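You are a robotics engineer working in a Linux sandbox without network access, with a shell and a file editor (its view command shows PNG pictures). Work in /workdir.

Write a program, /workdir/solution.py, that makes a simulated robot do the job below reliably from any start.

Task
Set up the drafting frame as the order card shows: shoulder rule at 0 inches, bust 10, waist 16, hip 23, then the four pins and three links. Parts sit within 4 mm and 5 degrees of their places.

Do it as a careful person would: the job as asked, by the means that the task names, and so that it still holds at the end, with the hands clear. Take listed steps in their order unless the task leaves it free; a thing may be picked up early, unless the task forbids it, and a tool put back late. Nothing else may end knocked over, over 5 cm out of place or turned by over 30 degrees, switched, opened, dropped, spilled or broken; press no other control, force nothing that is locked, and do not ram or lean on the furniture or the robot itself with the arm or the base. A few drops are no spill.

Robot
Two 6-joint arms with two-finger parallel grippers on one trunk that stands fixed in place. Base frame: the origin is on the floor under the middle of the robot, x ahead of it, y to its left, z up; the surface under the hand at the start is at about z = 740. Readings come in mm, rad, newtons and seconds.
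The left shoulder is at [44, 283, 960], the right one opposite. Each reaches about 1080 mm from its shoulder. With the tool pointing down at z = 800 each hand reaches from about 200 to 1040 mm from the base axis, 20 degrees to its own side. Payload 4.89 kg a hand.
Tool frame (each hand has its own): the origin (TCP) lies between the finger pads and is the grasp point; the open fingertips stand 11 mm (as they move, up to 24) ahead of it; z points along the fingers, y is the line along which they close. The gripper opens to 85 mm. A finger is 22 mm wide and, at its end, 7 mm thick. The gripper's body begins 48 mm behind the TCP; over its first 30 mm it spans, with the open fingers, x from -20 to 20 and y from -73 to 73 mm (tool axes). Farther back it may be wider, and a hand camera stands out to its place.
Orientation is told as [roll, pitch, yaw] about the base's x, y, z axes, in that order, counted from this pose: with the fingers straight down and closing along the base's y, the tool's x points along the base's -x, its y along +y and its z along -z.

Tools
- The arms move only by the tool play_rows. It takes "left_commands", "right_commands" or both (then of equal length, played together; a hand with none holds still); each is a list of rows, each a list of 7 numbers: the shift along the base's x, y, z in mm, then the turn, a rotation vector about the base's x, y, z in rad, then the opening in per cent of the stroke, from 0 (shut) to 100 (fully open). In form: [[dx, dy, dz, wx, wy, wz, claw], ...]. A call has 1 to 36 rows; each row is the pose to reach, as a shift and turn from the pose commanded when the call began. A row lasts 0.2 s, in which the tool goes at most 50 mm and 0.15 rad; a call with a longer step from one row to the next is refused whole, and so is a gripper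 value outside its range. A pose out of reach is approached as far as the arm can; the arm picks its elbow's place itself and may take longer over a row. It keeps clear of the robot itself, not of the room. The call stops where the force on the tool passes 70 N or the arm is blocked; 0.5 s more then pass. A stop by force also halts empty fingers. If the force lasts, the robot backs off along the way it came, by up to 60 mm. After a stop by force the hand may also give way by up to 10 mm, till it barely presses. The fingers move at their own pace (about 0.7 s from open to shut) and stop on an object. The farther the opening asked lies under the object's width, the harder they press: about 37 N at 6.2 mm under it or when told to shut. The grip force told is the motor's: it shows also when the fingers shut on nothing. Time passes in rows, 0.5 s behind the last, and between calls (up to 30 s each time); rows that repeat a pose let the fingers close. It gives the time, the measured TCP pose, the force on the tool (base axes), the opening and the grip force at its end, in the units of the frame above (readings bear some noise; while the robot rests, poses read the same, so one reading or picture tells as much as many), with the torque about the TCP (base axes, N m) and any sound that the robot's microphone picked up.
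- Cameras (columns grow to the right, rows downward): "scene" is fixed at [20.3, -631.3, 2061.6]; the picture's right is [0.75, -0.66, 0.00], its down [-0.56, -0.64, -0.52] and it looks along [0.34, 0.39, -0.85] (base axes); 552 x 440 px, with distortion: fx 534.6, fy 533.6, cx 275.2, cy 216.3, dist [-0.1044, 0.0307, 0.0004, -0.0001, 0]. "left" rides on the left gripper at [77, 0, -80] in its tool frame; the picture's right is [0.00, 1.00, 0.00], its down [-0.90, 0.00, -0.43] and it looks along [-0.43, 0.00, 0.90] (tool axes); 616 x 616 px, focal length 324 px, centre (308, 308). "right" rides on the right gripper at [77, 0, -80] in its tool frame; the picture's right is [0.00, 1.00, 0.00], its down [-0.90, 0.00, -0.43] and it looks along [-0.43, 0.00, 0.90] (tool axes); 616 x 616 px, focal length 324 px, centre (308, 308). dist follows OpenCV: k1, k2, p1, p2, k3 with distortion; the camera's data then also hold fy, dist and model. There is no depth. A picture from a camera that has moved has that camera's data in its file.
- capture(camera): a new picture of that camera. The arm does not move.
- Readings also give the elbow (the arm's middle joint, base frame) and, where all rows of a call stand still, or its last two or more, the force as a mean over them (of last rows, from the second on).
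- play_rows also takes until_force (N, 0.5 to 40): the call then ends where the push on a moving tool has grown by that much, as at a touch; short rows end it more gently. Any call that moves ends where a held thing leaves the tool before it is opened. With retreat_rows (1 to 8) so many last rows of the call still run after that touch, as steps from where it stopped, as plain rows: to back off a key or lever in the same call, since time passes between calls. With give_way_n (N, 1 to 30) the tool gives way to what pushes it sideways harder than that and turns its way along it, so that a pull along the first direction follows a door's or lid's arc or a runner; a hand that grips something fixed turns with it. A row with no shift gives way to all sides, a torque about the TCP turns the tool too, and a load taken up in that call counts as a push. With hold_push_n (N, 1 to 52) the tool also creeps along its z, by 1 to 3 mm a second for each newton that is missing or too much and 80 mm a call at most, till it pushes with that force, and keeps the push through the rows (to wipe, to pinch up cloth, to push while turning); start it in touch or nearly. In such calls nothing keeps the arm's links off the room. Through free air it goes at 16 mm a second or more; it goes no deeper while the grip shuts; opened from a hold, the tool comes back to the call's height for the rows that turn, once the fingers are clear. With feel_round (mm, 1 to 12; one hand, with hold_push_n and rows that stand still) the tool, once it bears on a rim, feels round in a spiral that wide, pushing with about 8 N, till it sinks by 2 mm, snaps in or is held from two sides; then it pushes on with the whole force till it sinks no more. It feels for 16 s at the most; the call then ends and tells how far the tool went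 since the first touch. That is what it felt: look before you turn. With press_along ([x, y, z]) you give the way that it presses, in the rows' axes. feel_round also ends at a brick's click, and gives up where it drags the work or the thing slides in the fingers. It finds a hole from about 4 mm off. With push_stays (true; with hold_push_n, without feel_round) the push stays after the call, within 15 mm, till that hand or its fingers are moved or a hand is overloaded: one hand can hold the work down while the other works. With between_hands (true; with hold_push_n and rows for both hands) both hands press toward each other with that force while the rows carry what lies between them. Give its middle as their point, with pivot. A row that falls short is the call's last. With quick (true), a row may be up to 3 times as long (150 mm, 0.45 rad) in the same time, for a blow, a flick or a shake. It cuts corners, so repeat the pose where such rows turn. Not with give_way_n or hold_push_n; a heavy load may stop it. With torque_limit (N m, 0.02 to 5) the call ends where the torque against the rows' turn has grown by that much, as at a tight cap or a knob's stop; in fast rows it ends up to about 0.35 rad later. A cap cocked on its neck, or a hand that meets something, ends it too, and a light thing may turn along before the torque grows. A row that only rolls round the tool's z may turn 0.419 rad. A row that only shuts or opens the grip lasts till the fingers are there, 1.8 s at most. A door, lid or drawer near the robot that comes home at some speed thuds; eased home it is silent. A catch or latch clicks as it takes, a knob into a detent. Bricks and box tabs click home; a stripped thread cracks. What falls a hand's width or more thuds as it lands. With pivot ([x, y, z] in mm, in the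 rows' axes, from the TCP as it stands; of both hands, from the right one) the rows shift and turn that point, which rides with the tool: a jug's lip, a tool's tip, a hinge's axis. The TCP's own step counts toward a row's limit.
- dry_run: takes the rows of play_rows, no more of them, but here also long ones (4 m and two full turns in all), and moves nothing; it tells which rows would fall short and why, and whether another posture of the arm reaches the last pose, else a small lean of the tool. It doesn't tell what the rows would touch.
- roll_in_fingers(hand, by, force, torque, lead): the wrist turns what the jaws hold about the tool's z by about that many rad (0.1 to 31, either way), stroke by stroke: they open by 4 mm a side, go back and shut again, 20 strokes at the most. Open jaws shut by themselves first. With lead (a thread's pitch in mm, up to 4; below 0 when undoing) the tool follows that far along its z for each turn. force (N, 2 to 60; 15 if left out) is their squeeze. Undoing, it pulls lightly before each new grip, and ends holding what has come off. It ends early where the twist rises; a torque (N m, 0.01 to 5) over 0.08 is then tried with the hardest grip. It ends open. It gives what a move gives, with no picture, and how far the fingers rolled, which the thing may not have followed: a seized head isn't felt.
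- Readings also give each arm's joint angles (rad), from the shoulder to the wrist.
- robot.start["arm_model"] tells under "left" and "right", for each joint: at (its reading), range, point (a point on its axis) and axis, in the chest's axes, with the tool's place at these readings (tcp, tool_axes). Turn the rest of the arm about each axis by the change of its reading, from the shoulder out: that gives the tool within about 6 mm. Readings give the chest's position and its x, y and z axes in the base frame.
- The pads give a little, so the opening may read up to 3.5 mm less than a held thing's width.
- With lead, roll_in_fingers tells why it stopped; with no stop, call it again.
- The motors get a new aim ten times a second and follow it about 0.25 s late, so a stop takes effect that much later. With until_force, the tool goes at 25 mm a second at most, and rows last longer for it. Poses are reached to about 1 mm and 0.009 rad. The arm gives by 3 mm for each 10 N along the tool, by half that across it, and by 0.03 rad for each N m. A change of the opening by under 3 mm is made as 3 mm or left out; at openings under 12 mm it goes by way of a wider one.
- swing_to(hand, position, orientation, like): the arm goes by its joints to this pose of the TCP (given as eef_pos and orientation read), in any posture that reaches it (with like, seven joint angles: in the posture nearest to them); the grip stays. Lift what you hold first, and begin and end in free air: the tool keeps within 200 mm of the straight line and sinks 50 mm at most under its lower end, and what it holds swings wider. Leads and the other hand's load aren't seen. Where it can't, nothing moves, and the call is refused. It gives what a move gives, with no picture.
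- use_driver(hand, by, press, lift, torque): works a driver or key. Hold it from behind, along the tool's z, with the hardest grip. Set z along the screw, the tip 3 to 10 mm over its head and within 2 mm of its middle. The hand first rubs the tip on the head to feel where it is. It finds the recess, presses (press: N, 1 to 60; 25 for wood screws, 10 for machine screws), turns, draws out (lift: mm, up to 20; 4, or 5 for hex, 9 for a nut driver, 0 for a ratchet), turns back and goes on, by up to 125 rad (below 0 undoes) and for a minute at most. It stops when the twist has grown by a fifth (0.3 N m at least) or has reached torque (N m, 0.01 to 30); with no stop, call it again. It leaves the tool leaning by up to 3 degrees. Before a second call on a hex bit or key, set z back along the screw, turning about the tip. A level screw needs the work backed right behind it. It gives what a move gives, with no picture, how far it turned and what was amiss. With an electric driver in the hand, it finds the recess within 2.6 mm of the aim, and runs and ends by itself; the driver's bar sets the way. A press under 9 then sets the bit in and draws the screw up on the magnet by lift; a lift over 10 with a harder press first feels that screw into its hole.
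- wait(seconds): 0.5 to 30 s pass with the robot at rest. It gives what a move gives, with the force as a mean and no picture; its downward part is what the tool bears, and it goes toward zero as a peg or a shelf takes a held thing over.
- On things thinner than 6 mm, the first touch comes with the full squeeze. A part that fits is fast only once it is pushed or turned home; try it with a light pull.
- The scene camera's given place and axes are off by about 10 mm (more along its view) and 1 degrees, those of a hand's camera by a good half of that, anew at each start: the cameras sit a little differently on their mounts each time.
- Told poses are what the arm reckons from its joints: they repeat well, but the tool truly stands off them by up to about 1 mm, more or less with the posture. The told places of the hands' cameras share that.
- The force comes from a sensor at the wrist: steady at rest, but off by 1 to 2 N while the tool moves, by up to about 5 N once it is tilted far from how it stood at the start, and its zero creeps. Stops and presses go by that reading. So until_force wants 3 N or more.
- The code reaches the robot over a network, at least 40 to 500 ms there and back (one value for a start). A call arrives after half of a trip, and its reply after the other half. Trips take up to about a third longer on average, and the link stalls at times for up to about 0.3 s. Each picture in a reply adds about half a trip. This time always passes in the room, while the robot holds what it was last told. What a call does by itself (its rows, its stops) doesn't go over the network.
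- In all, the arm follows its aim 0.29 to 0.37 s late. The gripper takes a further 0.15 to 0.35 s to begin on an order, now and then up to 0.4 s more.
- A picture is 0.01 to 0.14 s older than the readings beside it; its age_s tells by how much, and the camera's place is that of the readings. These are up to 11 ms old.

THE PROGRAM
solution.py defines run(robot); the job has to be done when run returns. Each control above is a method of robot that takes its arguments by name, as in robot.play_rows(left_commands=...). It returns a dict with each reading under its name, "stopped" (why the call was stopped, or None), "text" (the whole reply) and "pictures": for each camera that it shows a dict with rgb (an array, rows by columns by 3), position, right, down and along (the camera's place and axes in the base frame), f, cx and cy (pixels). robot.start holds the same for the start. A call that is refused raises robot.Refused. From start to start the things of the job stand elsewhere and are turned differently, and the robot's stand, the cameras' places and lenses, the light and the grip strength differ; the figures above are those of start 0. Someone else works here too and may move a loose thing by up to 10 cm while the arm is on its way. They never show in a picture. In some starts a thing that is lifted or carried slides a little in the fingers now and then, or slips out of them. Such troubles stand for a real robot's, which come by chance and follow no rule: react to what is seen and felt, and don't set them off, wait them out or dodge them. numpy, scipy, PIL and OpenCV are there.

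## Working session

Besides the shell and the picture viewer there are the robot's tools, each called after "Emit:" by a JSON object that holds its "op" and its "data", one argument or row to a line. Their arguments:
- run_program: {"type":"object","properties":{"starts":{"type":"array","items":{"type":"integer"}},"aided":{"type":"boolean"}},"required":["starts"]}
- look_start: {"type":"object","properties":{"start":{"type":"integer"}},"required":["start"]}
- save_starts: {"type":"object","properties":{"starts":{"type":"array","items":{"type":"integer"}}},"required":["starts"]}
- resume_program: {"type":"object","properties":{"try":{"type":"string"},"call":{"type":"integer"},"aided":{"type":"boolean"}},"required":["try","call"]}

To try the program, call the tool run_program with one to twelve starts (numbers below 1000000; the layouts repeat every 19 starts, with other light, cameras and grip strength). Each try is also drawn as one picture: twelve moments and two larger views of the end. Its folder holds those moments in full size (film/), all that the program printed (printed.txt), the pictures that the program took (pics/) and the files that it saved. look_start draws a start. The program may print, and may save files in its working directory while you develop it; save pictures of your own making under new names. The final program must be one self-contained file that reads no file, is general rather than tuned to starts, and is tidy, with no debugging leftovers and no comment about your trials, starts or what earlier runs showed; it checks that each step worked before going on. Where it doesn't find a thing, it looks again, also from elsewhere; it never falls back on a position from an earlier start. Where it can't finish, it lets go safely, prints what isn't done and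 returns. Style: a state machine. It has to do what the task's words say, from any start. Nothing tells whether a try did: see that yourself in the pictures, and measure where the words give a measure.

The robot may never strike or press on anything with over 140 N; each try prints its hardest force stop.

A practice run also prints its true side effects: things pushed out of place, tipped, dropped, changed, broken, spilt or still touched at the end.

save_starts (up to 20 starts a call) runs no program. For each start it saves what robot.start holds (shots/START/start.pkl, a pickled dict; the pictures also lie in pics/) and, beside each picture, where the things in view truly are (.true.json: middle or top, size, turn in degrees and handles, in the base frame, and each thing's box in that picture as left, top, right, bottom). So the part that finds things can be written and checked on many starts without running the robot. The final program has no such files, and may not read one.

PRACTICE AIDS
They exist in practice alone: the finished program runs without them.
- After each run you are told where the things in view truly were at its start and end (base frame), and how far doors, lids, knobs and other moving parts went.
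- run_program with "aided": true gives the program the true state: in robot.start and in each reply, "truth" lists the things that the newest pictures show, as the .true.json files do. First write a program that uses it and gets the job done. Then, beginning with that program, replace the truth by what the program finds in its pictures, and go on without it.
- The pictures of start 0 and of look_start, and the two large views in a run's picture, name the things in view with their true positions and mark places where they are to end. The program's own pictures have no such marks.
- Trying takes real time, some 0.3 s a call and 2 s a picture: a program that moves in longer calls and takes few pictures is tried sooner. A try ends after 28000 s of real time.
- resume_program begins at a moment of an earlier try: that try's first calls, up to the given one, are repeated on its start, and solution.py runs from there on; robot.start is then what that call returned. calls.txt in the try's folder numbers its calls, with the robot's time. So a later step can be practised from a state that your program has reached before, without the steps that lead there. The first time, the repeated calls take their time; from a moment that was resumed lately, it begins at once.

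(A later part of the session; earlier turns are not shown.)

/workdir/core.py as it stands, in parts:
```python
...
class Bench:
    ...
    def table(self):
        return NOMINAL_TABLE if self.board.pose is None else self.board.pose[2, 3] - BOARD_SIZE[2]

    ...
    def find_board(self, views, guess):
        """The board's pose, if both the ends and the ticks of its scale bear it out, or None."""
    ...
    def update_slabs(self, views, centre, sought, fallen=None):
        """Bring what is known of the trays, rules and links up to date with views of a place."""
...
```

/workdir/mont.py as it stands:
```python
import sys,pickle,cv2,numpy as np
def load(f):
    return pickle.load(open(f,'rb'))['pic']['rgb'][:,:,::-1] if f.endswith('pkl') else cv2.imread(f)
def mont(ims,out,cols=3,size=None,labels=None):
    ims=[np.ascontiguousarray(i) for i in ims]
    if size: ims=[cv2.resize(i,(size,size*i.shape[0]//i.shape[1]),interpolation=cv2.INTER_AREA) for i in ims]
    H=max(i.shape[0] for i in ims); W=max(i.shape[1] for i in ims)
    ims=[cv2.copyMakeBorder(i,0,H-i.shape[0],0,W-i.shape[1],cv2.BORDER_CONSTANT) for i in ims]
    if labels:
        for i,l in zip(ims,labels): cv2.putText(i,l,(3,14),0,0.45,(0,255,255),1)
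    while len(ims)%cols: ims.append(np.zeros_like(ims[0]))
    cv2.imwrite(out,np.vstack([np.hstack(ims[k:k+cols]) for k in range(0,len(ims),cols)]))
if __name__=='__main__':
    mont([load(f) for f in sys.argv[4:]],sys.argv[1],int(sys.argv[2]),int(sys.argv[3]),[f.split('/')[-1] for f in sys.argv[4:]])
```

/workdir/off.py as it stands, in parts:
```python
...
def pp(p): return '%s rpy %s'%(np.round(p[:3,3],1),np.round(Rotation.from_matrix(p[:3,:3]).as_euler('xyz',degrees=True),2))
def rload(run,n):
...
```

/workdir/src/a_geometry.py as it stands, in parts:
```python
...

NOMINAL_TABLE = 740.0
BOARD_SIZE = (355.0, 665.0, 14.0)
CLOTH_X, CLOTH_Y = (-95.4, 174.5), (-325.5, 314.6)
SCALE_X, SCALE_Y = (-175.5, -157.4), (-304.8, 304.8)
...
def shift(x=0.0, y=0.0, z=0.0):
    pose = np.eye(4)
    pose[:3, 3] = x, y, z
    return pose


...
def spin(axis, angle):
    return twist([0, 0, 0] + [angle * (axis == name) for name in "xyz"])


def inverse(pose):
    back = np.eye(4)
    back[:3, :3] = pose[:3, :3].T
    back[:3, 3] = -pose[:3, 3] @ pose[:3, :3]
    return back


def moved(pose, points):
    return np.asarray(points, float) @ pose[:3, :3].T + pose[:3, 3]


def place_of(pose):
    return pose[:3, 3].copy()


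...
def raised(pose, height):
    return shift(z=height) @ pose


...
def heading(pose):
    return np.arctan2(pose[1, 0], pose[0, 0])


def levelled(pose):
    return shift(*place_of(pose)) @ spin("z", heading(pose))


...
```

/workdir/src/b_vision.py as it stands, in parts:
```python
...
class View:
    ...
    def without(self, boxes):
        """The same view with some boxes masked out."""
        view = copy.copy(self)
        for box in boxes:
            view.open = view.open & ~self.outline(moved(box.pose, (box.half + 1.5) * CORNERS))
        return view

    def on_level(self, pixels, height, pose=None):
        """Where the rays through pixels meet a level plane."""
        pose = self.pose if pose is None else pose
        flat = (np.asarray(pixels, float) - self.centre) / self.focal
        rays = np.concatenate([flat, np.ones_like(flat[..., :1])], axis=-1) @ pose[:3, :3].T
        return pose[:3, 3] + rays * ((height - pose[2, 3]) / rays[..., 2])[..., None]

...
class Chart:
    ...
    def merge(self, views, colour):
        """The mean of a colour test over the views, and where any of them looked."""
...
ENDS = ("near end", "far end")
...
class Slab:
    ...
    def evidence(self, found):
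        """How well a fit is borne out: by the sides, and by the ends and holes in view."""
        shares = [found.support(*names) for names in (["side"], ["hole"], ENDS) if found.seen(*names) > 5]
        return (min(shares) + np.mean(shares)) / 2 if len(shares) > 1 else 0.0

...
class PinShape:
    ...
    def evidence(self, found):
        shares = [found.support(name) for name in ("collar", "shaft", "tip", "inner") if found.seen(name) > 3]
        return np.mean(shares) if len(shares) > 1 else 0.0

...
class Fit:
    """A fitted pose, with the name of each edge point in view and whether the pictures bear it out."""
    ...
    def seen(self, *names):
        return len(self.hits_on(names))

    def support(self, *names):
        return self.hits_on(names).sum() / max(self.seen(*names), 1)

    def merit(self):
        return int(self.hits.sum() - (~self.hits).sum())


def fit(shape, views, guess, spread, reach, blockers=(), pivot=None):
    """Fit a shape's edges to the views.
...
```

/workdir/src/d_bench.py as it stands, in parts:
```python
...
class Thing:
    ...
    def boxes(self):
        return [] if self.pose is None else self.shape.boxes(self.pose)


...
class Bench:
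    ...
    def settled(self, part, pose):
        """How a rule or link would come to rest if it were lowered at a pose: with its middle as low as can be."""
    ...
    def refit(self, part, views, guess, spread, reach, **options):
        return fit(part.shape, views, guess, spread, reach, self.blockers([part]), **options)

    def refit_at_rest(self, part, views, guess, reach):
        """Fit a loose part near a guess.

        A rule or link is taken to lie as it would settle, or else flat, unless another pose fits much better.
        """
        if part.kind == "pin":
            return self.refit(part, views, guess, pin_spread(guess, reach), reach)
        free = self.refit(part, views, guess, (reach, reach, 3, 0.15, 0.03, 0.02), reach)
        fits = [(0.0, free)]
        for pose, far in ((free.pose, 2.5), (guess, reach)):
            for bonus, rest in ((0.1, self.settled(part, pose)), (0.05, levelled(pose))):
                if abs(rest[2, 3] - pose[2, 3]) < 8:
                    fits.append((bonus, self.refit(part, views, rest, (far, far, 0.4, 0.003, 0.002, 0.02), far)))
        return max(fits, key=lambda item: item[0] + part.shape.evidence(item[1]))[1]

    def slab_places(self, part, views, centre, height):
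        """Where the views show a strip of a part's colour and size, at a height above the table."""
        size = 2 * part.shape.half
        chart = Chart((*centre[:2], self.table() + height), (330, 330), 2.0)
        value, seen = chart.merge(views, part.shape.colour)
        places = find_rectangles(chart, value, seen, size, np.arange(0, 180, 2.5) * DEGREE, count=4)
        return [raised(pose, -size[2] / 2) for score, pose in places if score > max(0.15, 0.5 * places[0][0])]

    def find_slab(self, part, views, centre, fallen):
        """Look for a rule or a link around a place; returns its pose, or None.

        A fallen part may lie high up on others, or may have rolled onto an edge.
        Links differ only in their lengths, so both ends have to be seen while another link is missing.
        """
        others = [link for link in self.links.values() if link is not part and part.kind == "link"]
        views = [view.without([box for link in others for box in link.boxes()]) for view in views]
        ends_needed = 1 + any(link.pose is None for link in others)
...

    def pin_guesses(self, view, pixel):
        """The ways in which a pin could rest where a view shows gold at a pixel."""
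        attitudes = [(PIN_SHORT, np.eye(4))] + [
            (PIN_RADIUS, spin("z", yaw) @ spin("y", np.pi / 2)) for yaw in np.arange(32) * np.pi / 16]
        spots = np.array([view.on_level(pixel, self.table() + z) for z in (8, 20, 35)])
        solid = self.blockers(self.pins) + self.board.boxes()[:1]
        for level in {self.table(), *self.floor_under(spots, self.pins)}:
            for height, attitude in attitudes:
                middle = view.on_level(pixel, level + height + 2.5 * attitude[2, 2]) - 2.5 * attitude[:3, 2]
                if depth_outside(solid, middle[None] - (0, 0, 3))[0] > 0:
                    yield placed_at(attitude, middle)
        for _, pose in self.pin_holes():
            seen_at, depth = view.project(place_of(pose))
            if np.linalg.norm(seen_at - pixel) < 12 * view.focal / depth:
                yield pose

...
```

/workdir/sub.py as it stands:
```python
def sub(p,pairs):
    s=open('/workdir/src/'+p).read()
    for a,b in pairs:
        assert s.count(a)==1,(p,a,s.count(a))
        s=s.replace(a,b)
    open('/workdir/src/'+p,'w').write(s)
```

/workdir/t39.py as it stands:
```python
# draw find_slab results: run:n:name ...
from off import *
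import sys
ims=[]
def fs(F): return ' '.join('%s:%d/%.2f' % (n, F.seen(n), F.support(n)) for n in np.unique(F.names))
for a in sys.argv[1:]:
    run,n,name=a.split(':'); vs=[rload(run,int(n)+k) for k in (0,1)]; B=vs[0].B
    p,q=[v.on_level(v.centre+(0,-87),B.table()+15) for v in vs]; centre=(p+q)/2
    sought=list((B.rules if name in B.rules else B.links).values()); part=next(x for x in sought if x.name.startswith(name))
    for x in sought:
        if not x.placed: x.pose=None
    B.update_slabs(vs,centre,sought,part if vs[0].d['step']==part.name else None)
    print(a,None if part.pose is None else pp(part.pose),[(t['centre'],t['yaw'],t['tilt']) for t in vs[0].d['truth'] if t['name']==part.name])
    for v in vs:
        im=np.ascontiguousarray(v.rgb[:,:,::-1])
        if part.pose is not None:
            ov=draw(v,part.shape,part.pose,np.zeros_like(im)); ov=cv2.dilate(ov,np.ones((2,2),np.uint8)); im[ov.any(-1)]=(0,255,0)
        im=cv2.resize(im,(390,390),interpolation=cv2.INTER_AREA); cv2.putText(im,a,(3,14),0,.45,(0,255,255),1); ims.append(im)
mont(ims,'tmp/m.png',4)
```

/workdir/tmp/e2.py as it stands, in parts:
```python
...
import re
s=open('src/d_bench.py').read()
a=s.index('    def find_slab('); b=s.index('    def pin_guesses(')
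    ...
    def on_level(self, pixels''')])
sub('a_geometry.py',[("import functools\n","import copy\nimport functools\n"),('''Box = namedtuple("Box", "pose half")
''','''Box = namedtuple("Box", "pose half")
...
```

View /workdir/tmp/m.png

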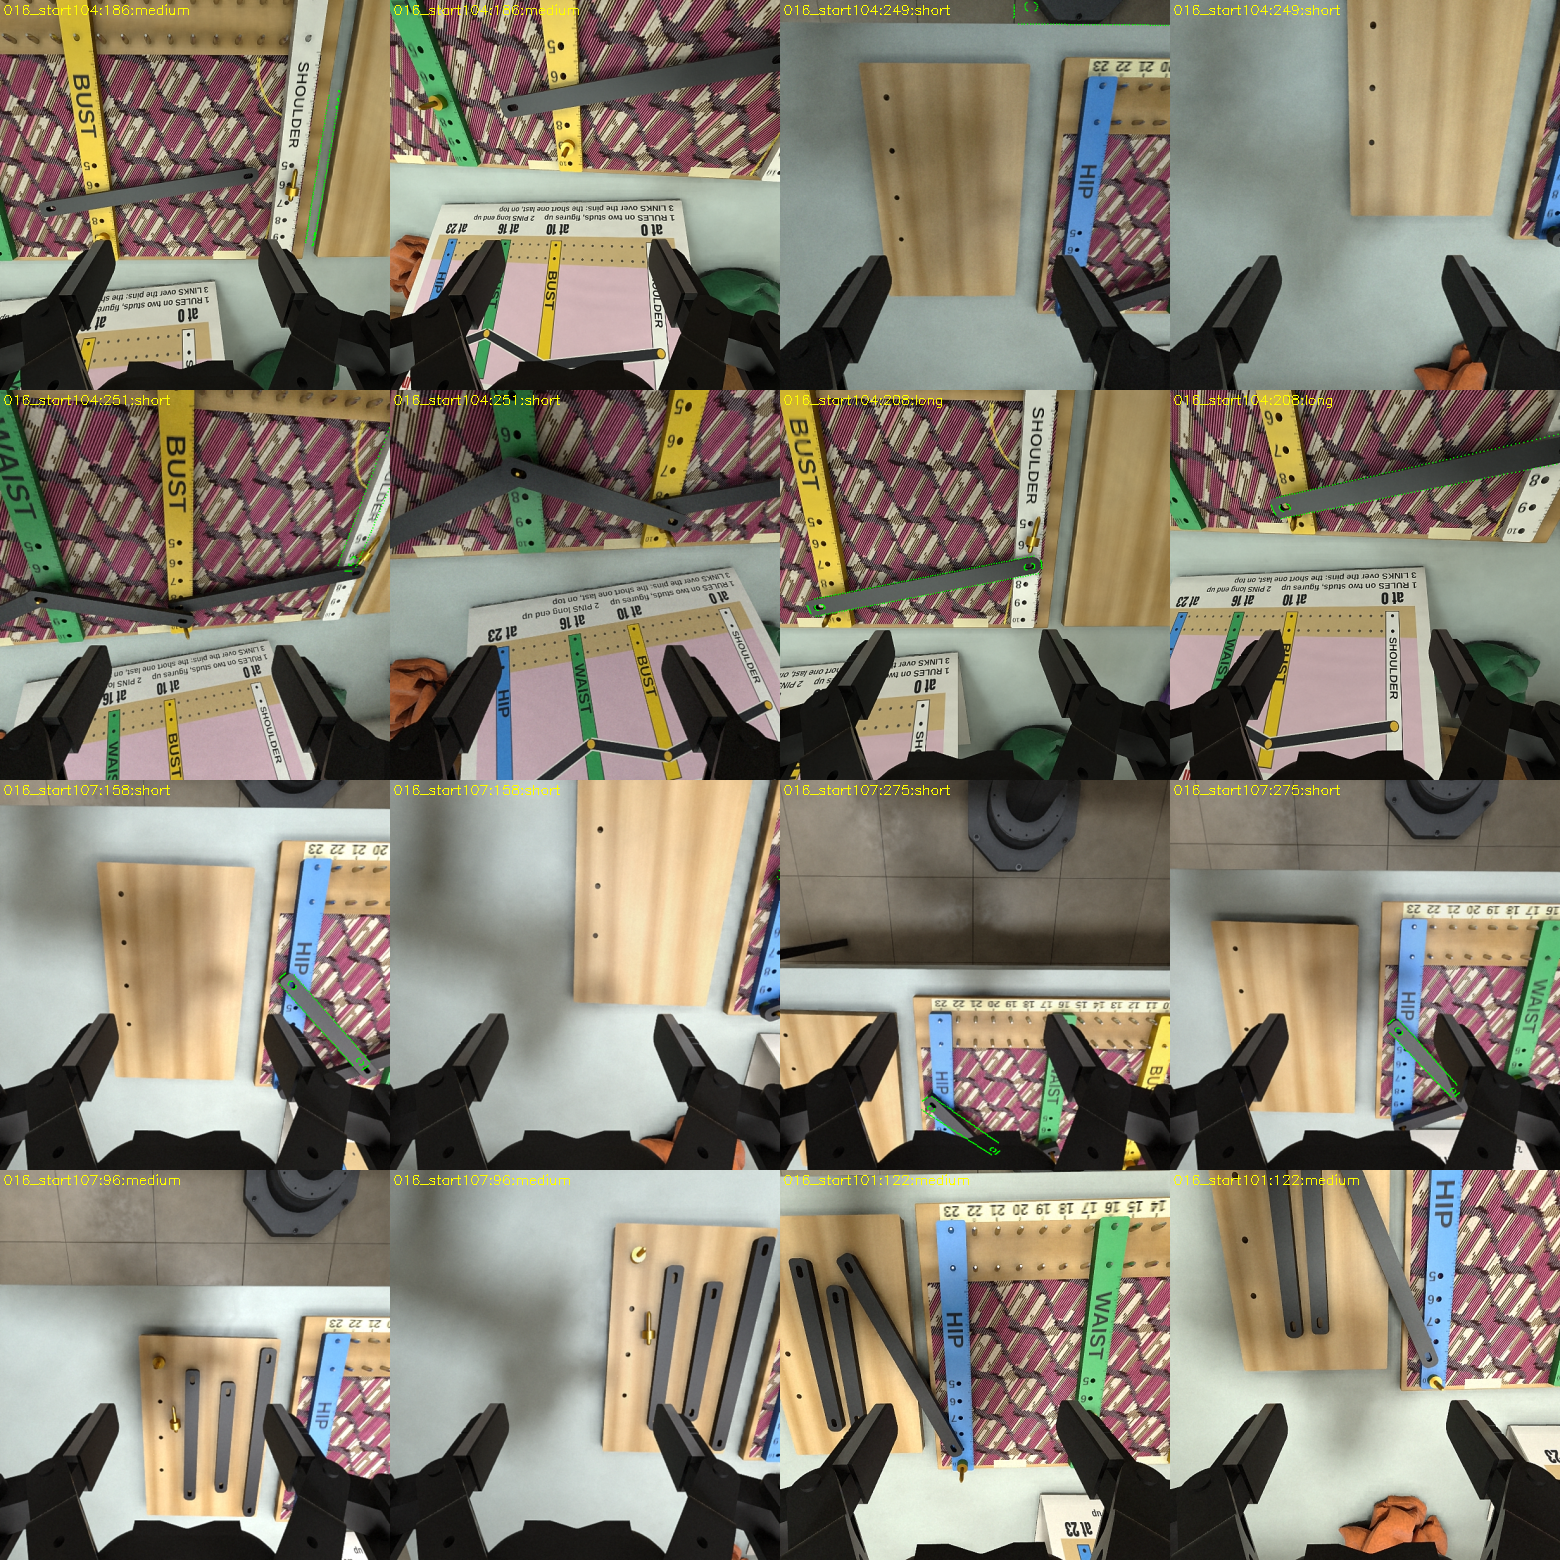

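```bash
cd /workdir && cat > t34.py <<'EOF'
from off import *
import sys,core
def fs(F): return ' '.join('%s:%d/%.2f' % (n, F.seen(n), F.support(n)) for n in np.unique(F.names))
run,n,name=sys.argv[1].split(':'); vs=[rload(run,int(n)+k) for k in (0,1)]; B=vs[0].B
p,q=[v.on_level(v.centre+(0,-87),B.table()+15) for v in vs]; centre=(p+q)/2
sought=list((B.rules if name in B.rules else B.links).values()); part=next(x for x in sought if x.name.startswith(name))
for x in sought:
    if not x.placed: x.pose=None
print([t for t in vs[1].d['truth'] if part.name in t['name']])
_f=core.fit
def f(sh,v,g,sp,*a,**k):
    F=_f(sh,v,g,sp,*a,**k)
    if sh is part.shape and (sp[0]!=6 or F.merit()>0 and len(sys.argv)>2): print(sp[0],pp(g),'->',pp(F.pose),fs(F),F.merit(),'%.2f'%sh.evidence(F))
    return F
core.fit=f
t=time.time(); B.update_slabs(vs,centre,sought,part if vs[0].d['step']==part.name else None); print(None if part.pose is None else pp(part.pose),time.time()-t)
EOF
python3 t34.py 016_start107:96:medium | cut -c1-200;python3 t34.py 016_start101:122:medium | cut -c1-200
```

```text
[{'name': 'medium link', 'centre': [721.0, -433.0, 760.0], 'size': [221.0, 20.0, 9.0], 'yaw': -1.0, 'tilt': 0, 'foot_top_z': [756.0, 765.0]}]
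0.1 [ 722.6 -433.2  755.9] rpy [0. 0. 0.] -> [ 722.5 -433.5  764.9] rpy [ 0.83 -3.17 -1.31] near end:46/0.33 side:242/0.81 132 0.45
0.1 [ 722.6 -433.2  760.9] rpy [0. 0. 0.] -> [ 722.5 -433.5  765. ] rpy [ 0.72 -3.16 -1.31] near end:46/0.39 side:242/0.81 138 0.49
4 [ 721.  -433.4  765.1] rpy [ 1.04 -2.98 -1.31] -> [ 721.  -433.2  760.4] rpy [ 4.99 -0.14 -1.35] near end:46/1.00 side:247/1.00 293 1.00
2.5 [ 721.  -433.2  760.9] rpy [ 0.    0.   -1.35] -> [ 721.  -433.4  760.9] rpy [ 0.03 -0.05 -1.3 ] near end:46/1.00 side:247/1.00 293 1.00
2.5 [ 721.  -433.2  760.4] rpy [ 0.    0.   -1.35] -> [ 721.  -433.4  760.8] rpy [ 0.04 -0.04 -1.3 ] near end:46/1.00 side:248/1.00 294 1.00
4 [ 721.  -433.4  760.9] rpy [ 0.    0.   -1.31] -> [ 721.  -433.4  760.9] rpy [ 0.03 -0.05 -1.3 ] near end:46/1.00 side:247/1.00 293 1.00
4 [ 721.  -433.4  765.1] rpy [ 0.    0.   -1.31] -> [ 721.1 -433.7  762.4] rpy [-0.05 -0.17 -1.32] near end:46/0.96 side:248/1.00 290 0.97
0.1 [ 737.1 -383.3  755.9] rpy [  0.    0.  177.5] -> [ 737.1 -384.2  761.8] rpy [  0.59  -0.38 178.82] far end:46/0.59 side:231/1.00 237 0.69
0.1 [ 737.1 -383.3  760.9] rpy [  0.    0.  177.5] -> [ 737.1 -384.2  761.8] rpy [  0.59  -0.37 178.81] far end:46/0.59 side:231/1.00 237 0.69
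4 [ 738.6 -384.1  761.7] rpy [  0.93   0.25 178.59] -> [ 738.6 -384.1  761.7] rpy [  2.24   0.29 178.58] far end:46/0.96 side:229/0.99 267 0.97
2.5 [ 738.6 -384.1  760.9] rpy [  0.     0.   178.58] -> [ 738.6 -384.   761.3] rpy [  0.01   0.02 178.67] far end:46/0.96 side:230/0.99 268 0.97
2.5 [ 738.6 -384.1  761.7] rpy [  0.     0.   178.58] -> [ 738.6 -384.1  761.6] rpy [  0.01   0.04 178.66] far end:46/0.96 side:230/0.99 268 0.97
4 [ 738.6 -384.1  760.9] rpy [  0.     0.   178.59] -> [ 738.6 -384.   761.3] rpy [  0.01   0.02 178.67] far end:46/0.96 side:230/0.99 268 0.97
4 [ 738.6 -384.1  761.7] rpy [  0.     0.   178.59] -> [ 738.6 -384.1  761.6] rpy [  0.01   0.04 178.66] far end:46/0.96 side:230/0.99 268 0.97
0.1 [ 690.6 -329.2  755.9] rpy [0. 0. 0.] -> [ 690.6 -327.9  755. ] rpy [ 0.41  0.23 -1.14] far end:46/0.00 near end:46/0.26 side:251/0.84 101 0.31
0.1 [ 690.6 -329.2  760.9] rpy [0. 0. 0.] -> [ 690.6 -327.9  755. ] rpy [ 0.42  0.2  -1.15] far end:46/0.02 near end:46/0.41 side:251/0.84 117 0.37
4 [ 690.5 -330.   757.7] rpy [-0.3   1.96  0.32] -> [ 690.6 -332.8  761.3] rpy [-3.1  -0.2  -1.41] far end:46/0.00 near end:46/1.00 side:253/1.00 253 0.62
2.5 [ 690.6 -332.8  760.9] rpy [ 0.    0.   -1.41] -> [ 690.6 -332.7  761. ] rpy [-0.06 -0.05 -1.34] far end:46/0.00 near end:46/1.00 side:253/1.00 253 0.62
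2.5 [ 690.6 -332.8  761.3] rpy [ 0.    0.   -1.41] -> [ 690.6 -332.8  761.1] rpy [-0.06 -0.06 -1.34] far end:46/0.00 near end:46/1.00 side:253/1.00 253 0.62
4 [ 690.5 -330.   760.9] rpy [0.   0.   0.32] -> [ 690.6 -332.7  761. ] rpy [-0.06 -0.05 -1.33] far end:46/0.00 near end:46/1.00 side:253/1.00 253 0.62
4 [ 690.5 -330.   757.7] rpy [0.   0.   0.32] -> [ 690.5 -332.1  760.1] rpy [-0.04  0.03 -1.28] far end:46/0.00 near end:46/1.00 side:253/1.00 253 0.62
0.1 [ 492.6 -281.2  755.9] rpy [ 0.  0. 90.] -> [ 492.  -281.2  758. ] rpy [-0.04  0.56 90.14] near end:23/0.13 side:129/0.52 -12 0.23
0.1 [ 492.6 -281.2  744.9] rpy [ 0.  0. 90.] -> [ 491.5 -281.2  752.8] rpy [-0.02  2.55 90.34] far end:7/0.00 near end:23/0.13 side:134/0.51 -20 0.20
4 [ 491.9 -259.1  757.6] rpy [-0.05  0.53 90.19] -> [ 491.9 -259.1  757.6] rpy [-0.41  0.55 90.15] near end:23/0.39 side:115/0.52 0 0.42
2.5 [ 491.9 -259.1  757.6] rpy [ 0.    0.   90.15] -> [ 491.9 -258.9  757.6] rpy [-0.    0.   90.13] near end:23/0.39 side:114/0.52 -1 0.42
4 [ 491.9 -259.1  757.6] rpy [ 0.    0.   90.19] -> [ 491.9 -258.9  757.6] rpy [-0.    0.   90.13] near end:23/0.39 side:114/0.52 -1 0.42
None 5.726034164428711
[{'name': 'medium link', 'centre': [700.0, -574.0, 760.0], 'size': [221.0, 20.0, 9.0], 'yaw': 0.0, 'tilt': 0, 'foot_top_z': [756.0, 765.0]}]
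0.1 [ 702.5 -577.4  756.8] rpy [0. 0. 0.] -> [ 702.5 -577.9  760.9] rpy [ 4.51  3.26 -0.56] far end:42/0.14 near end:23/0.35 side:247/0.30 -136 0.24
0.1 [ 702.5 -577.4  761.8] rpy [0. 0. 0.] -> [ 702.5 -578.   760.9] rpy [ 5.95  2.53 -0.09] far end:42/0.14 near end:23/0.26 side:247/0.30 -138 0.21
4 [ 692.7 -576.4  763.9] rpy [25.44 -0.03  0.15] -> [ 692.5 -574.9  766.1] rpy [31.17  0.02  0.15] far end:46/0.13 near end:23/0.00 side:243/0.99 180 0.31
2.5 [ 692.5 -574.9  761.8] rpy [0.   0.   0.15] -> [ 693.3 -574.8  761.7] rpy [0.03 0.   0.14] far end:46/0.39 near end:23/0.26 side:244/0.99 219 0.51
2.5 [ 692.5 -574.9  766.1] rpy [0.   0.   0.15] -> [ 692.4 -576.3  764.3] rpy [-0.05  0.06  0.04] far end:46/0.24 near end:23/0.09 side:243/0.35 -118 0.23
4 [ 692.7 -576.4  761.8] rpy [0.   0.   0.15] -> [ 693.3 -574.8  761.7] rpy [0.03 0.   0.14] far end:46/0.37 near end:23/0.26 side:244/0.99 217 0.50
4 [ 692.7 -576.4  763.9] rpy [0.   0.   0.15] -> [ 693.1 -574.5  762.2] rpy [0.03 0.03 0.09] far end:46/0.35 near end:23/0.17 side:243/0.99 210 0.47
0.1 [ 698.5 -541.4  756.8] rpy [0. 0. 0.] -> [ 698.5 -540.5  761.9] rpy [ 0.4  -0.08 -0.78] far end:23/0.35 near end:23/0.00 side:223/0.95 169 0.37
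0.1 [ 698.5 -541.4  761.8] rpy [0. 0. 0.] -> [ 698.5 -540.5  761.9] rpy [ 0.4  -0.08 -0.78] far end:23/0.35 near end:23/0.00 side:223/0.95 169 0.37
4 [ 697.1 -540.5  761.9] rpy [ 0.68 -0.09 -0.78] -> [ 697.1 -540.5  761.9] rpy [ 1.09 -0.1  -0.78] far end:23/1.00 near end:23/0.00 side:222/0.95 200 0.61
2.5 [ 697.1 -540.5  761.8] rpy [ 0.    0.   -0.78] -> [ 697.1 -540.5  761.9] rpy [ 0.02 -0.01 -0.81] far end:23/1.00 near end:23/0.00 side:222/0.95 200 0.61
2.5 [ 697.1 -540.5  761.9] rpy [ 0.    0.   -0.78] -> [ 697.1 -540.5  761.9] rpy [ 0.02 -0.01 -0.81] far end:23/1.00 near end:23/0.00 side:222/0.95 200 0.61
4 [ 697.1 -540.5  761.8] rpy [ 0.    0.   -0.78] -> [ 697.1 -540.5  761.9] rpy [ 0.02 -0.01 -0.81] far end:23/1.00 near end:23/0.00 side:222/0.95 200 0.61
4 [ 697.1 -540.5  761.9] rpy [ 0.    0.   -0.78] -> [ 697.1 -540.5  761.9] rpy [ 0.02 -0.01 -0.81] far end:23/1.00 near end:23/0.00 side:222/0.95 200 0.61
0.1 [ 644.5 -447.4  756.8] rpy [0. 0. 0.] -> [ 644.5 -451.2  744.5] rpy [-1.03 -2.64  0.12] near end:23/0.09 side:172/0.53 -7 0.20
0.1 [ 644.5 -447.4  772.1] rpy [-11.08  -5.57   0.  ] -> [ 647.3 -451.7  743. ] rpy [-10.15  -3.06   0.84] far end:1/0.00 near end:23/0.04 side:174/0.76 68 0.22
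4 [ 639.9 -452.1  742.6] rpy [-14.91  -3.17   1.03] -> [ 640.9 -452.1  745.6] rpy [-15.53  -1.64   0.79] far end:3/0.67 near end:23/0.09 side:103/0.93 71 0.35
2.5 [ 640.9 -452.1  745.6] rpy [0.   0.   0.79] -> [ 641.5 -452.2  746.6] rpy [-0.04 -0.07  0.65] near end:23/0.04 side:103/0.92 66 0.26
4 [ 639.9 -452.1  742.6] rpy [0.   0.   1.03] -> [ 640.2 -453.4  742.6] rpy [-0.   -0.    0.44] near end:23/0.09 side:101/0.68 18 0.24
None 5.353032350540161
```

```bash
cd /workdir && cat > tmp/e3.py <<'EOF'
s=open('src/d_bench.py').read()
a=s.index('    def find_slab('); b=s.index('    def pin_guesses(')
s=s[:a]+'''    def fit_slab(self, part, views, place, rolls):
        """Fit a rule or link to a strip: its sides first, then its ends."""
        shape = part.shape
        fits = [fit(shape, views, place @ spin("x", roll), (0.1, 6, 6, 0.15 if roll else 0.003, 0.04, 0.04), 9)
                for roll in rolls]
        fits += [fit(shape, views, self.settled(part, place @ shift(y=y)), (0.1, 4, 0.5, 0.003, 0.003, 0.03), 5)
                 for y in (-6, 0, 6) if rolls == [0]]
        best = max(fits, key=Fit.merit)
        if best.support("side") < 0.45:
            return best
        turns = (0, np.pi) if part.kind == "rule" else (0,)
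        best = max((fit(shape, views, best.pose @ shift(x) @ spin("z", turn), (6, 2, 2, 0.003, 0.02, 0.02), 6)
                    for x in range(-40, 41, 8) for turn in turns), key=Fit.merit)
        return self.refit_at_rest(part, views, best.pose, 4)

    def find_slab(self, part, views, centre, fallen):
        """Look for a rule or a link around a place; returns its pose, or None.

        A fallen part may lie high up on others, or may have rolled onto an edge.
        Links differ only in their lengths, so both ends have to be seen while another link is missing.
        """
        others = [link for link in self.links.values() if link is not part and part.kind == "link"]
        views = [view.without([box for link in others for box in link.boxes()]) for view in views]
        ends_needed = 1 + any(link.pose is None for link in others)
        places = [pose for height in (20, 33, 46)[:1 + 2 * fallen]
                  for pose in self.slab_places(part, views, centre, height)]
        for rolls in ([0], [-0.4, 0.4, -0.8, 0.8, -1.5, 1.5])[:1 + fallen]:
            fits = [self.fit_slab(part, views, place, rolls) for place in places]
            fits = [found for found in fits if part.shape.evidence(found) > 0.55 and found.merit() > 80
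                    and sum(found.seen(end) > 11 and found.support(end) > 0.4 for end in ENDS) >= ends_needed]
            if fits:
                pose = max(fits, key=Fit.merit).pose
                part.ev = (rolls != [0], part.shape.evidence(max(fits, key=Fit.merit)), max(fits, key=Fit.merit).merit())
                return pose if part.kind == "rule" or pose[2, 2] > 0 else pose @ spin("x", np.pi)
        return None

'''+s[b:]
open('src/d_bench.py','w').write(s)
EOF
PYTHONPATH=. python3 tmp/e3.py && python3 build.py && time python3 t21.py 016 2>&1 | cut -c1-900
```

```text
016_start100 . . 25[wa(0 0.65 116),] . . 80[loMISS,meMISS,] . . 99[lo!!1/-4(0 0.84 265),]
016_start101 . 22[waMISS,] . . . . . . . . .
016_start102 . . . . . . . . . . . .
016_start103 . . . . . .
016_start104 . . . . . . . . . . . . . 139[lo(0 0.67 128),] . 186[me!!837/49(0 0.74 81),] . . . . 208[lo!!5/-4(1 0.70 199),] 210[lo!!612/-4(1 0.58 84),] 212[lo!!1/3(0 0.90 311),] . . 247[shMISS*,] . 251[sh!!55/83(1 0.56 90),] 279[sh!!14/79(1 0.62 146),] . . . . .
016_start105 . . . . . . .
016_start106 . . . 29[waMISS,] . . . . . . . . . . . .
016_start107 . . . . 61[hi!!1/-3(0 0.98 366),] . . 96[meMISS,] . . . . 150[sh!!954/77(1 0.65 111),] . . 158[sh!!6/-7(0 0.84 84),] . . . 275[sh!!14/5(0 0.88 106),] . .
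real	6m24.019s
user	11m21.976s
sys	0m2.712s
```

```bash
cd /workdir && python3 t39.py 016_start100:25:waist 016_start100:99:long 016_start101:22:waist 016_start106:29:waist 016_start107:61:hip 016_start107:150:short 016_start104:139:long 016_start104:210:long; for a in 016_start100:99:long 016_start107:61:hip; do python3 t34.py $a | grep -v '^0.1\|^6' | cut -c1-200 | head -14; done
```

```text
016_start100:25:waist [718.  339.8 757.3] rpy [ 0.    0.12 -0.13] []
016_start100:99:long [ 706.5 -401.2  764.4] rpy [-0.01 -0.49 20.79] [([706.0, -401.0, 765.0], 21.0, 4)]
016_start101:22:waist None []
016_start106:29:waist None []
016_start107:61:hip [716.2 101.8 771.3] rpy [ -0.34   1.25 -18.03] []
016_start107:150:short [371.1 504.1 737.3] rpy [-77.31   3.73   2.99] [([722.0, -383.0, 760.0], -1.0, 0)]
016_start104:139:long [857.8 123.2 765.7] rpy [-0.06  2.85 97.69] [([857.0, 124.0, 766.0], 98.0, 3)]
016_start104:210:long [ 542.3 -337.5  751.9] rpy [-0.   0.  90.6] [([873.0, 177.0, 778.0], 100.0, 4)]
[{'name': 'long link', 'centre': [706.0, -401.0, 765.0], 'size': [287.0, 20.0, 9.0], 'yaw': 21.0, 'tilt': 4, 'foot_top_z': [756.0, 773.0]}]
4 [ 705.8 -401.5  764.3] rpy [ 0.04 -1.31 20.89] -> [ 705.8 -401.5  764.3] rpy [ 1.56 -1.37 20.91] far end:46/0.93 near end:23/1.00 side:324/0.84 285 0.87
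2.5 [ 705.8 -401.5  764.6] rpy [25.01  0.   20.91] -> [ 706.7 -401.   765.2] rpy [24.94 -0.4  20.88] far end:46/0.59 near end:23/0.61 side:324/0.76 181 0.64
2.5 [ 705.8 -401.5  764.3] rpy [ 0.    0.   20.91] -> [ 706.5 -401.2  764.4] rpy [-0.01 -0.49 20.79] far end:46/0.83 near end:23/1.00 side:320/0.83 265 0.84
4 [ 705.8 -401.5  764.6] rpy [25.01  0.   20.89] -> [ 706.7 -401.1  765. ] rpy [25.04 -0.45 21.13] far end:46/0.59 near end:23/0.52 side:324/0.66 115 0.59
4 [ 705.8 -401.5  764.3] rpy [ 0.    0.   20.89] -> [ 706.5 -401.2  764.4] rpy [-0.01 -0.47 20.78] far end:46/0.85 near end:23/1.00 side:320/0.82 263 0.84
4 [ 734.6 -384.7  751.3] rpy [39.44 -0.3   1.27] -> [ 734.5 -384.8  748.5] rpy [33.41  1.35  0.93] far end:46/0.00 near end:23/0.00 side:285/0.54 -48 0.13
2.5 [ 734.5 -384.8  744.6] rpy [0.   0.   0.93] -> [ 734.6 -384.4  745.8] rpy [0.01 0.11 0.78] far end:46/0.00 near end:23/0.00 side:278/0.42 -111 0.11
2.5 [ 734.5 -384.8  748.5] rpy [0.   0.   0.93] -> [ 734.5 -384.6  748.3] rpy [0.   0.21 0.95] far end:46/0.00 near end:23/0.00 side:296/0.48 -81 0.12
4 [ 734.6 -384.7  744.6] rpy [0.   0.   1.27] -> [ 734.6 -383.7  744.7] rpy [ 0.01 -0.05  0.46] far end:46/0.00 near end:23/0.00 side:303/0.36 -152 0.09
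4 [ 734.6 -384.7  751.3] rpy [0.   0.   1.27] -> [ 737.9 -384.3  750.1] rpy [-0.05 -0.07  1.18] far end:46/0.07 near end:23/0.00 side:347/0.53 -44 0.16
4 [ 705.8 -401.5  764.3] rpy [ 0.01 -1.29 20.89] -> [ 705.8 -401.5  764.3] rpy [ 1.55 -1.37 20.91] far end:46/0.93 near end:23/1.00 side:324/0.85 287 0.87
2.5 [ 705.8 -401.5  764.6] rpy [25.01  0.   20.91] -> [ 706.7 -400.9  765.3] rpy [24.93 -0.37 20.87] far end:46/0.54 near end:23/0.57 side:324/0.74 163 0.60
2.5 [ 705.8 -401.5  764.3] rpy [ 0.    0.   20.91] -> [ 706.5 -401.2  764.4] rpy [-0.01 -0.49 20.79] far end:46/0.78 near end:23/1.00 side:320/0.83 263 0.84
[{'name': 'blue hip rule', 'centre': [716.0, 101.0, 771.0], 'size': [32.0, 327.0, 10.0], 'yaw': -108.0, 'tilt': 4, 'foot_top_z': [761.0, 781.0]}]
4 [716.3 101.8 771.2] rpy [ -0.35   1.37 -18.02] -> [716.4 102.  771.1] rpy [  5.25   1.45 -18.  ] far end:22/0.95 hole:185/0.99 near end:14/1.00 side:230/0.96 427 0.97
2.5 [716.4 102.  772.5] rpy [ -0.38   1.09 -18.  ] -> [716.2 101.8 771.3] rpy [ -0.34   1.25 -18.03] far end:22/1.00 hole:184/1.00 near end:14/1.00 side:156/0.97 366 0.98
2.5 [716.4 102.  771.1] rpy [  0.   0. -18.] -> [715.7 101.9 770.8] rpy [  0.01   0.45 -17.97] far end:22/0.68 hole:184/0.93 near end:14/0.93 side:156/0.93 314 0.83
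4 [716.3 101.8 772.4] rpy [ -0.39   1.11 -18.02] -> [716.2 101.8 771.3] rpy [ -0.35   1.27 -18.03] far end:22/1.00 hole:184/1.00 near end:14/1.00 side:156/0.97 366 0.98
4 [716.3 101.8 771.2] rpy [  0.     0.   -18.02] -> [715.7 101.9 770.8] rpy [  0.01   0.45 -17.97] far end:22/0.68 hole:184/0.93 near end:14/0.93 side:156/0.93 314 0.83
4 [716.3 101.8 771.2] rpy [  0.05   1.39 -18.02] -> [716.4 102.  771.1] rpy [  5.25   1.45 -18.  ] far end:22/0.95 hole:185/0.99 near end:14/1.00 side:230/0.96 429 0.97
2.5 [716.4 102.  772.5] rpy [ -0.38   1.09 -18.  ] -> [716.2 101.8 771.3] rpy [ -0.34   1.25 -18.03] far end:22/1.00 hole:184/1.00 near end:14/1.00 side:156/0.97 366 0.98
2.5 [716.4 102.  771.1] rpy [  0.   0. -18.] -> [715.7 101.9 770.8] rpy [  0.01   0.45 -17.97] far end:22/0.68 hole:184/0.93 near end:14/0.93 side:156/0.93 314 0.83
4 [716.3 101.8 772.4] rpy [ -0.39   1.11 -18.02] -> [716.2 101.8 771.3] rpy [ -0.35   1.27 -18.03] far end:22/1.00 hole:184/1.00 near end:14/1.00 side:156/0.97 366 0.98
4 [716.3 101.8 771.2] rpy [  0.     0.   -18.02] -> [715.7 101.9 770.8] rpy [  0.01   0.45 -17.97] far end:22/0.68 hole:184/0.93 near end:14/0.93 side:156/0.93 314 0.83
4 [716.3 101.8 771.1] rpy [ -0.32   1.37 -18.02] -> [716.4 102.  771.1] rpy [  5.22   1.45 -18.  ] far end:22/0.95 hole:185/0.99 near end:14/1.00 side:230/0.96 429 0.97
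2.5 [716.4 102.  772.5] rpy [ -0.38   1.09 -18.  ] -> [716.2 101.8 771.3] rpy [ -0.34   1.25 -18.03] far end:22/1.00 hole:184/1.00 near end:14/1.00 side:156/0.97 366 0.98
2.5 [716.4 102.  771.1] rpy [  0.   0. -18.] -> [715.7 101.9 770.8] rpy [  0.01   0.45 -17.97] far end:22/0.68 hole:184/0.93 near end:14/0.93 side:156/0.93 314 0.83
```

View /workdir/tmp/m.png

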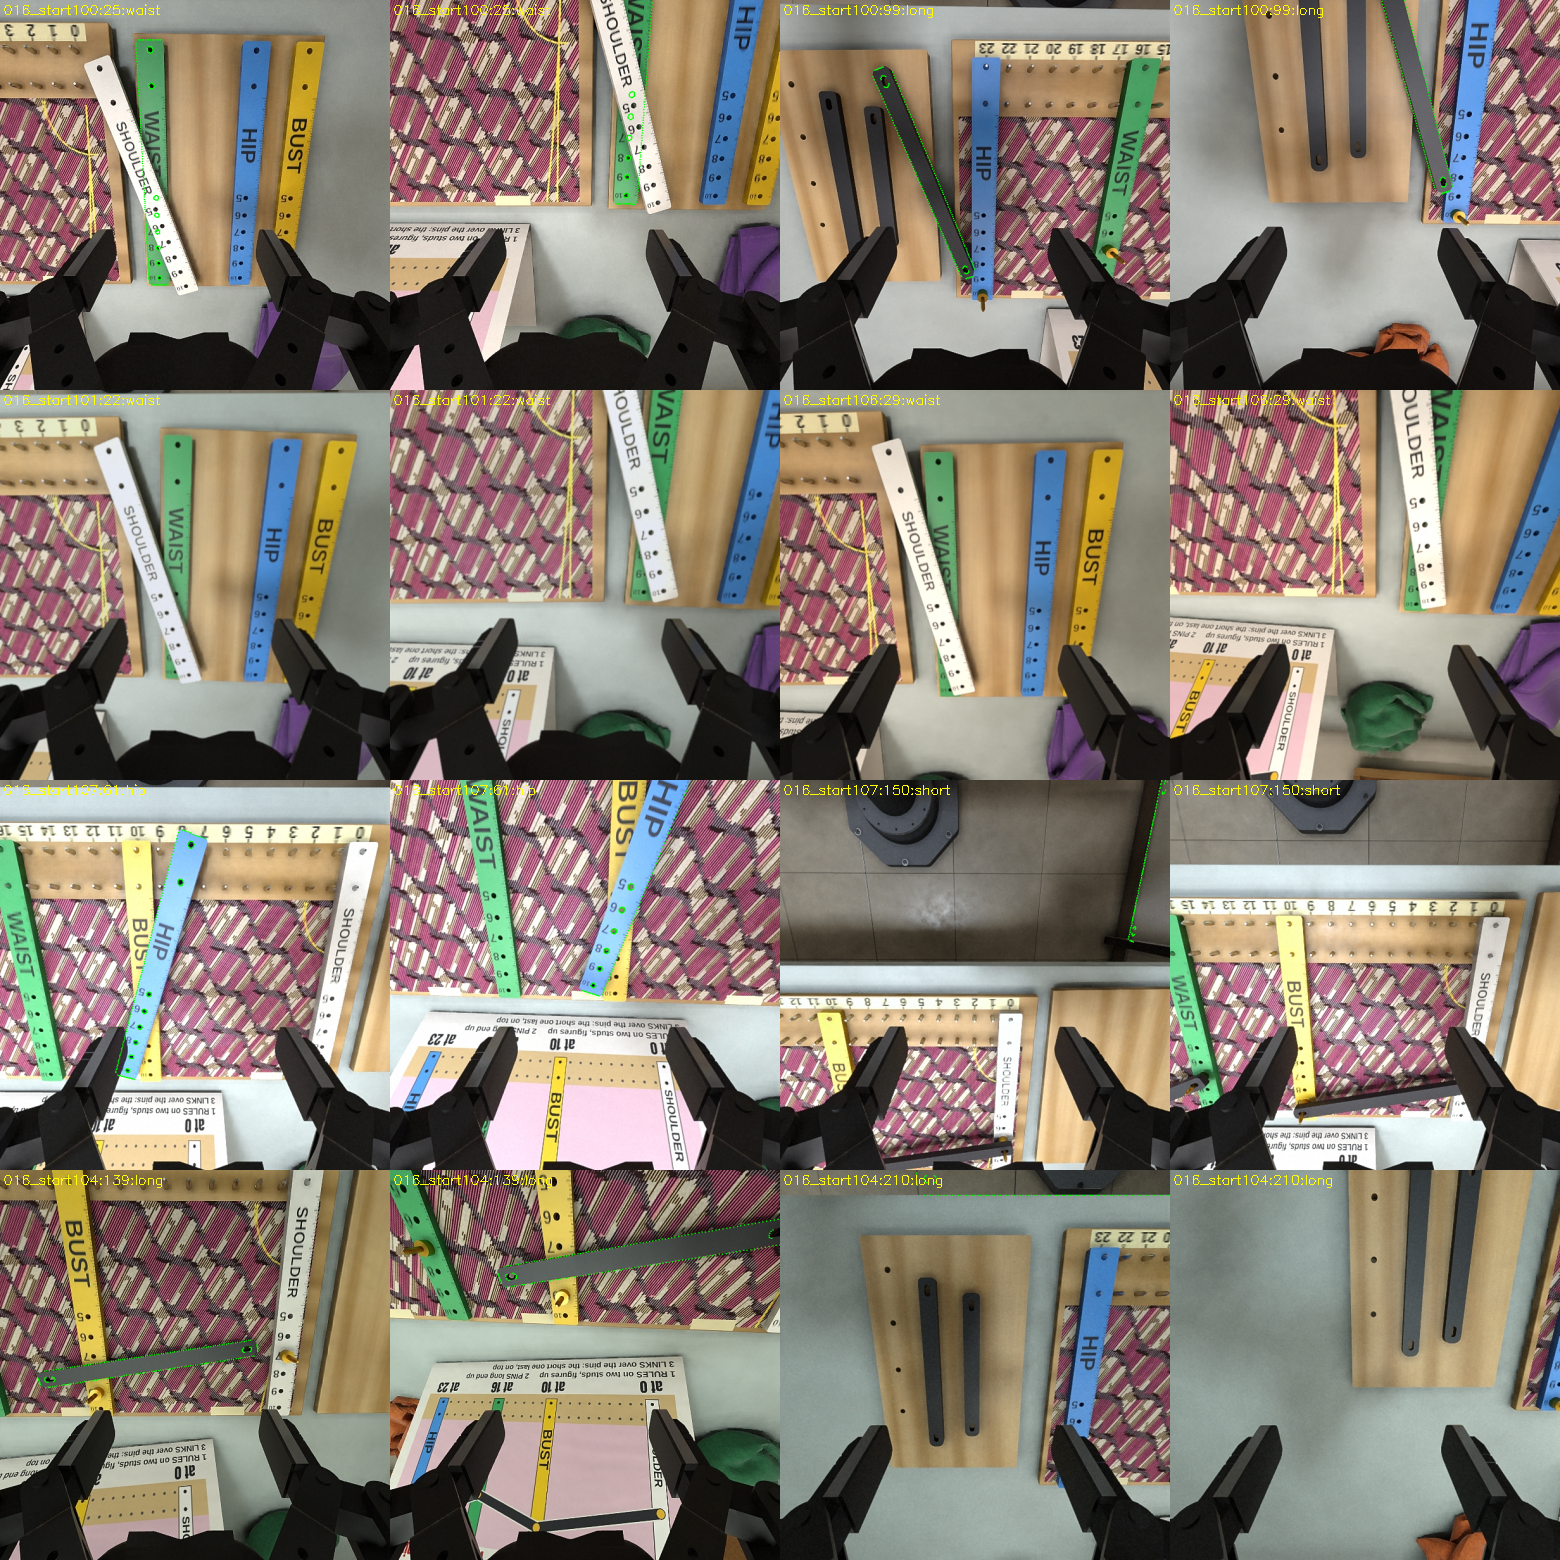

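```bash
cd /workdir && cat > tmp/e4.py <<'EOF'
from sub import sub
sub('d_bench.py',[('''        free = self.refit(part, views, guess, (reach, reach, 3, 0.15, 0.03, 0.02), reach)
        fits = [(0.0, free)]
        for pose, far in ((free.pose, 2.5), (guess, reach)):
            for bonus, rest in ((0.1, self.settled(part, pose)), (0.05, levelled(pose))):
                if abs(rest[2, 3] - pose[2, 3]) < 8:
                    fits.append((bonus, self.refit(part, views, rest, (far, far, 0.4, 0.003, 0.002, 0.02), far)))
        return''','''        fits = [(bonus, self.refit(part, views, guess, (reach, reach, 3, roll, 0.03, 0.02), reach))
                for bonus, roll in ((0.0, 0.15), (0.04, 0.003))]
        for bonus, pose, far in ((0.07, guess, reach), (0.1, self.settled(part, guess), reach),
                                 (0.1, self.settled(part, fits[0][1].pose), 2.5)):
            if abs(pose[2, 3] - guess[2, 3]) < 10:
                fits.append((bonus, self.refit(part, views, pose, (far, far, 0.4, 0.003, 0.002, 0.02), far)))
        return'''),
('''        A rule or link is taken to lie as it would settle, or else flat, unless another pose fits much better.''',
'''        A rule or link is taken to lie as it would settle, or as it was guessed, unless a free fit is much better.'''),
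('''        return [raised(pose, -size[2] / 2) for score, pose in places if score > max(0.15, 0.5 * places[0][0])]
''','''        return [raised(pose, -size[2] / 2) for score, pose in places if score > max(0.15, 0.5 * places[0][0])]
'''),
('''        value, seen = chart.merge(views, part.shape.colour)
''','''        value, seen = chart.merge(views, part.shape.colour)
        value *= moved(inverse(self.board.pose), chart.points)[..., 0] > TABLE_FRONT
'''),
])
sub('a_geometry.py',[("NOMINAL_TABLE = 740.0\n","NOMINAL_TABLE = 740.0\nTABLE_FRONT = -225.0\n")])
EOF
PYTHONPATH=. python3 tmp/e4.py && python3 build.py && python3 - <<'EOF'
import pickle,glob,json,numpy as np
for n in range(19):
    f=glob.glob('/workdir/shots/%d/*scene*.true.json'%n)+glob.glob('/workdir/shots/%d/pics/*scene*.true.json'%n)
    T=json.load(open(f[0])); T=T if isinstance(T,list) else T.get('things',T)
    b=[t for t in T if 'drafting board' in t['name']][0]
    print(n,b['centre'],b['yaw'],[(t['name'],t['centre'],t.get('size')) for t in T if 'table' in t['name'] or 'bench' in t['name']], 'min x', min(t['centre'][0]-max(t['size'][:2])/2-b['centre'][0] for t in T if t['name'].endswith(('link','rule'))))
EOF
```

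```text
0 [609.0, 44.0, 754.0] -91.0 [] min x -173.5
1 [671.0, 61.0, 754.0] -89.0 [] min x -173.5
2 [611.0, 59.0, 754.0] -87.0 [] min x -156.5
3 [707.0, 0.0, 754.0] -89.0 [] min x -172.5
4 [672.0, -38.0, 754.0] -89.0 [] min x -186.5
5 [713.0, -39.0, 754.0] -90.0 [] min x -158.5
6 [708.0, -107.0, 754.0] -89.0 [] min x -157.5
7 [652.0, 54.0, 754.0] -89.0 [] min x -147.5
8 [663.0, -50.0, 754.0] -87.0 [] min x -158.5
9 [766.0, 13.0, 754.0] -90.0 [] min x -161.5
10 [670.0, 17.0, 754.0] -90.0 [] min x -165.5
11 [810.0, -104.0, 754.0] -89.0 [] min x -153.5
12 [717.0, 48.0, 754.0] -90.0 [] min x -189.5
13 [755.0, -94.0, 754.0] -91.0 [] min x -180.5
14 [678.0, 63.0, 754.0] -90.0 [] min x -179.5
15 [717.0, 58.0, 754.0] -91.0 [] min x -162.5
16 [766.0, 50.0, 754.0] -92.0 [] min x -175.5
17 [761.0, -85.0, 754.0] -90.0 [] min x -164.5
18 [718.0, -97.0, 754.0] -89.0 [] min x -169.5
```

```bash
cd /workdir && cat > t40.py <<'EOF'
import os; os.environ['OMP_NUM_THREADS']=os.environ['OPENBLAS_NUM_THREADS']='1'
from off import *
import sys,re
from multiprocessing import Pool
cv2.setNumThreads(1)
def one(run):
    txt=open(run+'/printed.txt').read(); out=[]
    for m in re.finditer(r'INSPECT.*\n((?: .*\n)*)',txt):
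        for a,b in re.findall(r'\[view (\d+) \w+\]\n   \[view (\d+) \w+\]',m.group(1)):
            vs=[rload(run,int(n)) for n in (a,b)]; B=vs[0].B; old=B.board.pose; t=time.time()
            new=B.find_board(vs,old)
            if new is None: out.append(a+':None'); continue
            e=inverse(old)@new
            out.append('%s:(%.1f %.1f %.1f|%.1f)'%(a,*place_of(e),300*heading(e)))
    return run[5:]+' '+' '.join(out)
for r in Pool(2).imap(one,sorted(sum((glob.glob('runs/'+a+'*') for a in sys.argv[1:]),[]))): print(r,flush=True)
EOF
time python3 t40.py 009 010 016
```

```text
009_start10 92:None 94:None 114:None 117:None
009_start2 101:None 103:None 124:None 126:None
009_start3 98:None 100:None 138:None 141:None
009_start4 72:None 74:None 91:None 94:None
009_start5 73:None 75:None 100:None 103:None
009_start6 73:None 75:None 94:None 97:None
009_start7 78:None 80:None 108:None 111:None
009_start8 78:None 80:None 99:None 102:None
010_start11 87:None 89:None 117:None 120:None
010_start12 102:None 105:None 200:None 202:None
010_start13 80:None 82:None 155:None 157:None
010_start14 85:None 87:None 107:None 109:None
010_start15 70:None 72:None 95:None 97:None
010_start16 83:None 85:None 109:None 111:None
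010_start17 82:None 84:None 160:None 162:None
010_start18 77:None 79:None 97:None 99:None
016_start100 88:None 90:None 118:None 120:None
016_start101 113:None 115:None 141:None 143:None
016_start102 
016_start103 
016_start104 123:None 125:None
016_start105 98:None 100:None 124:None 126:None
016_start106 129:None 131:None 180:None 182:None
016_start107 124:None 126:None
real	0m9.138s
user	0m17.144s
sys	0m0.311s
```

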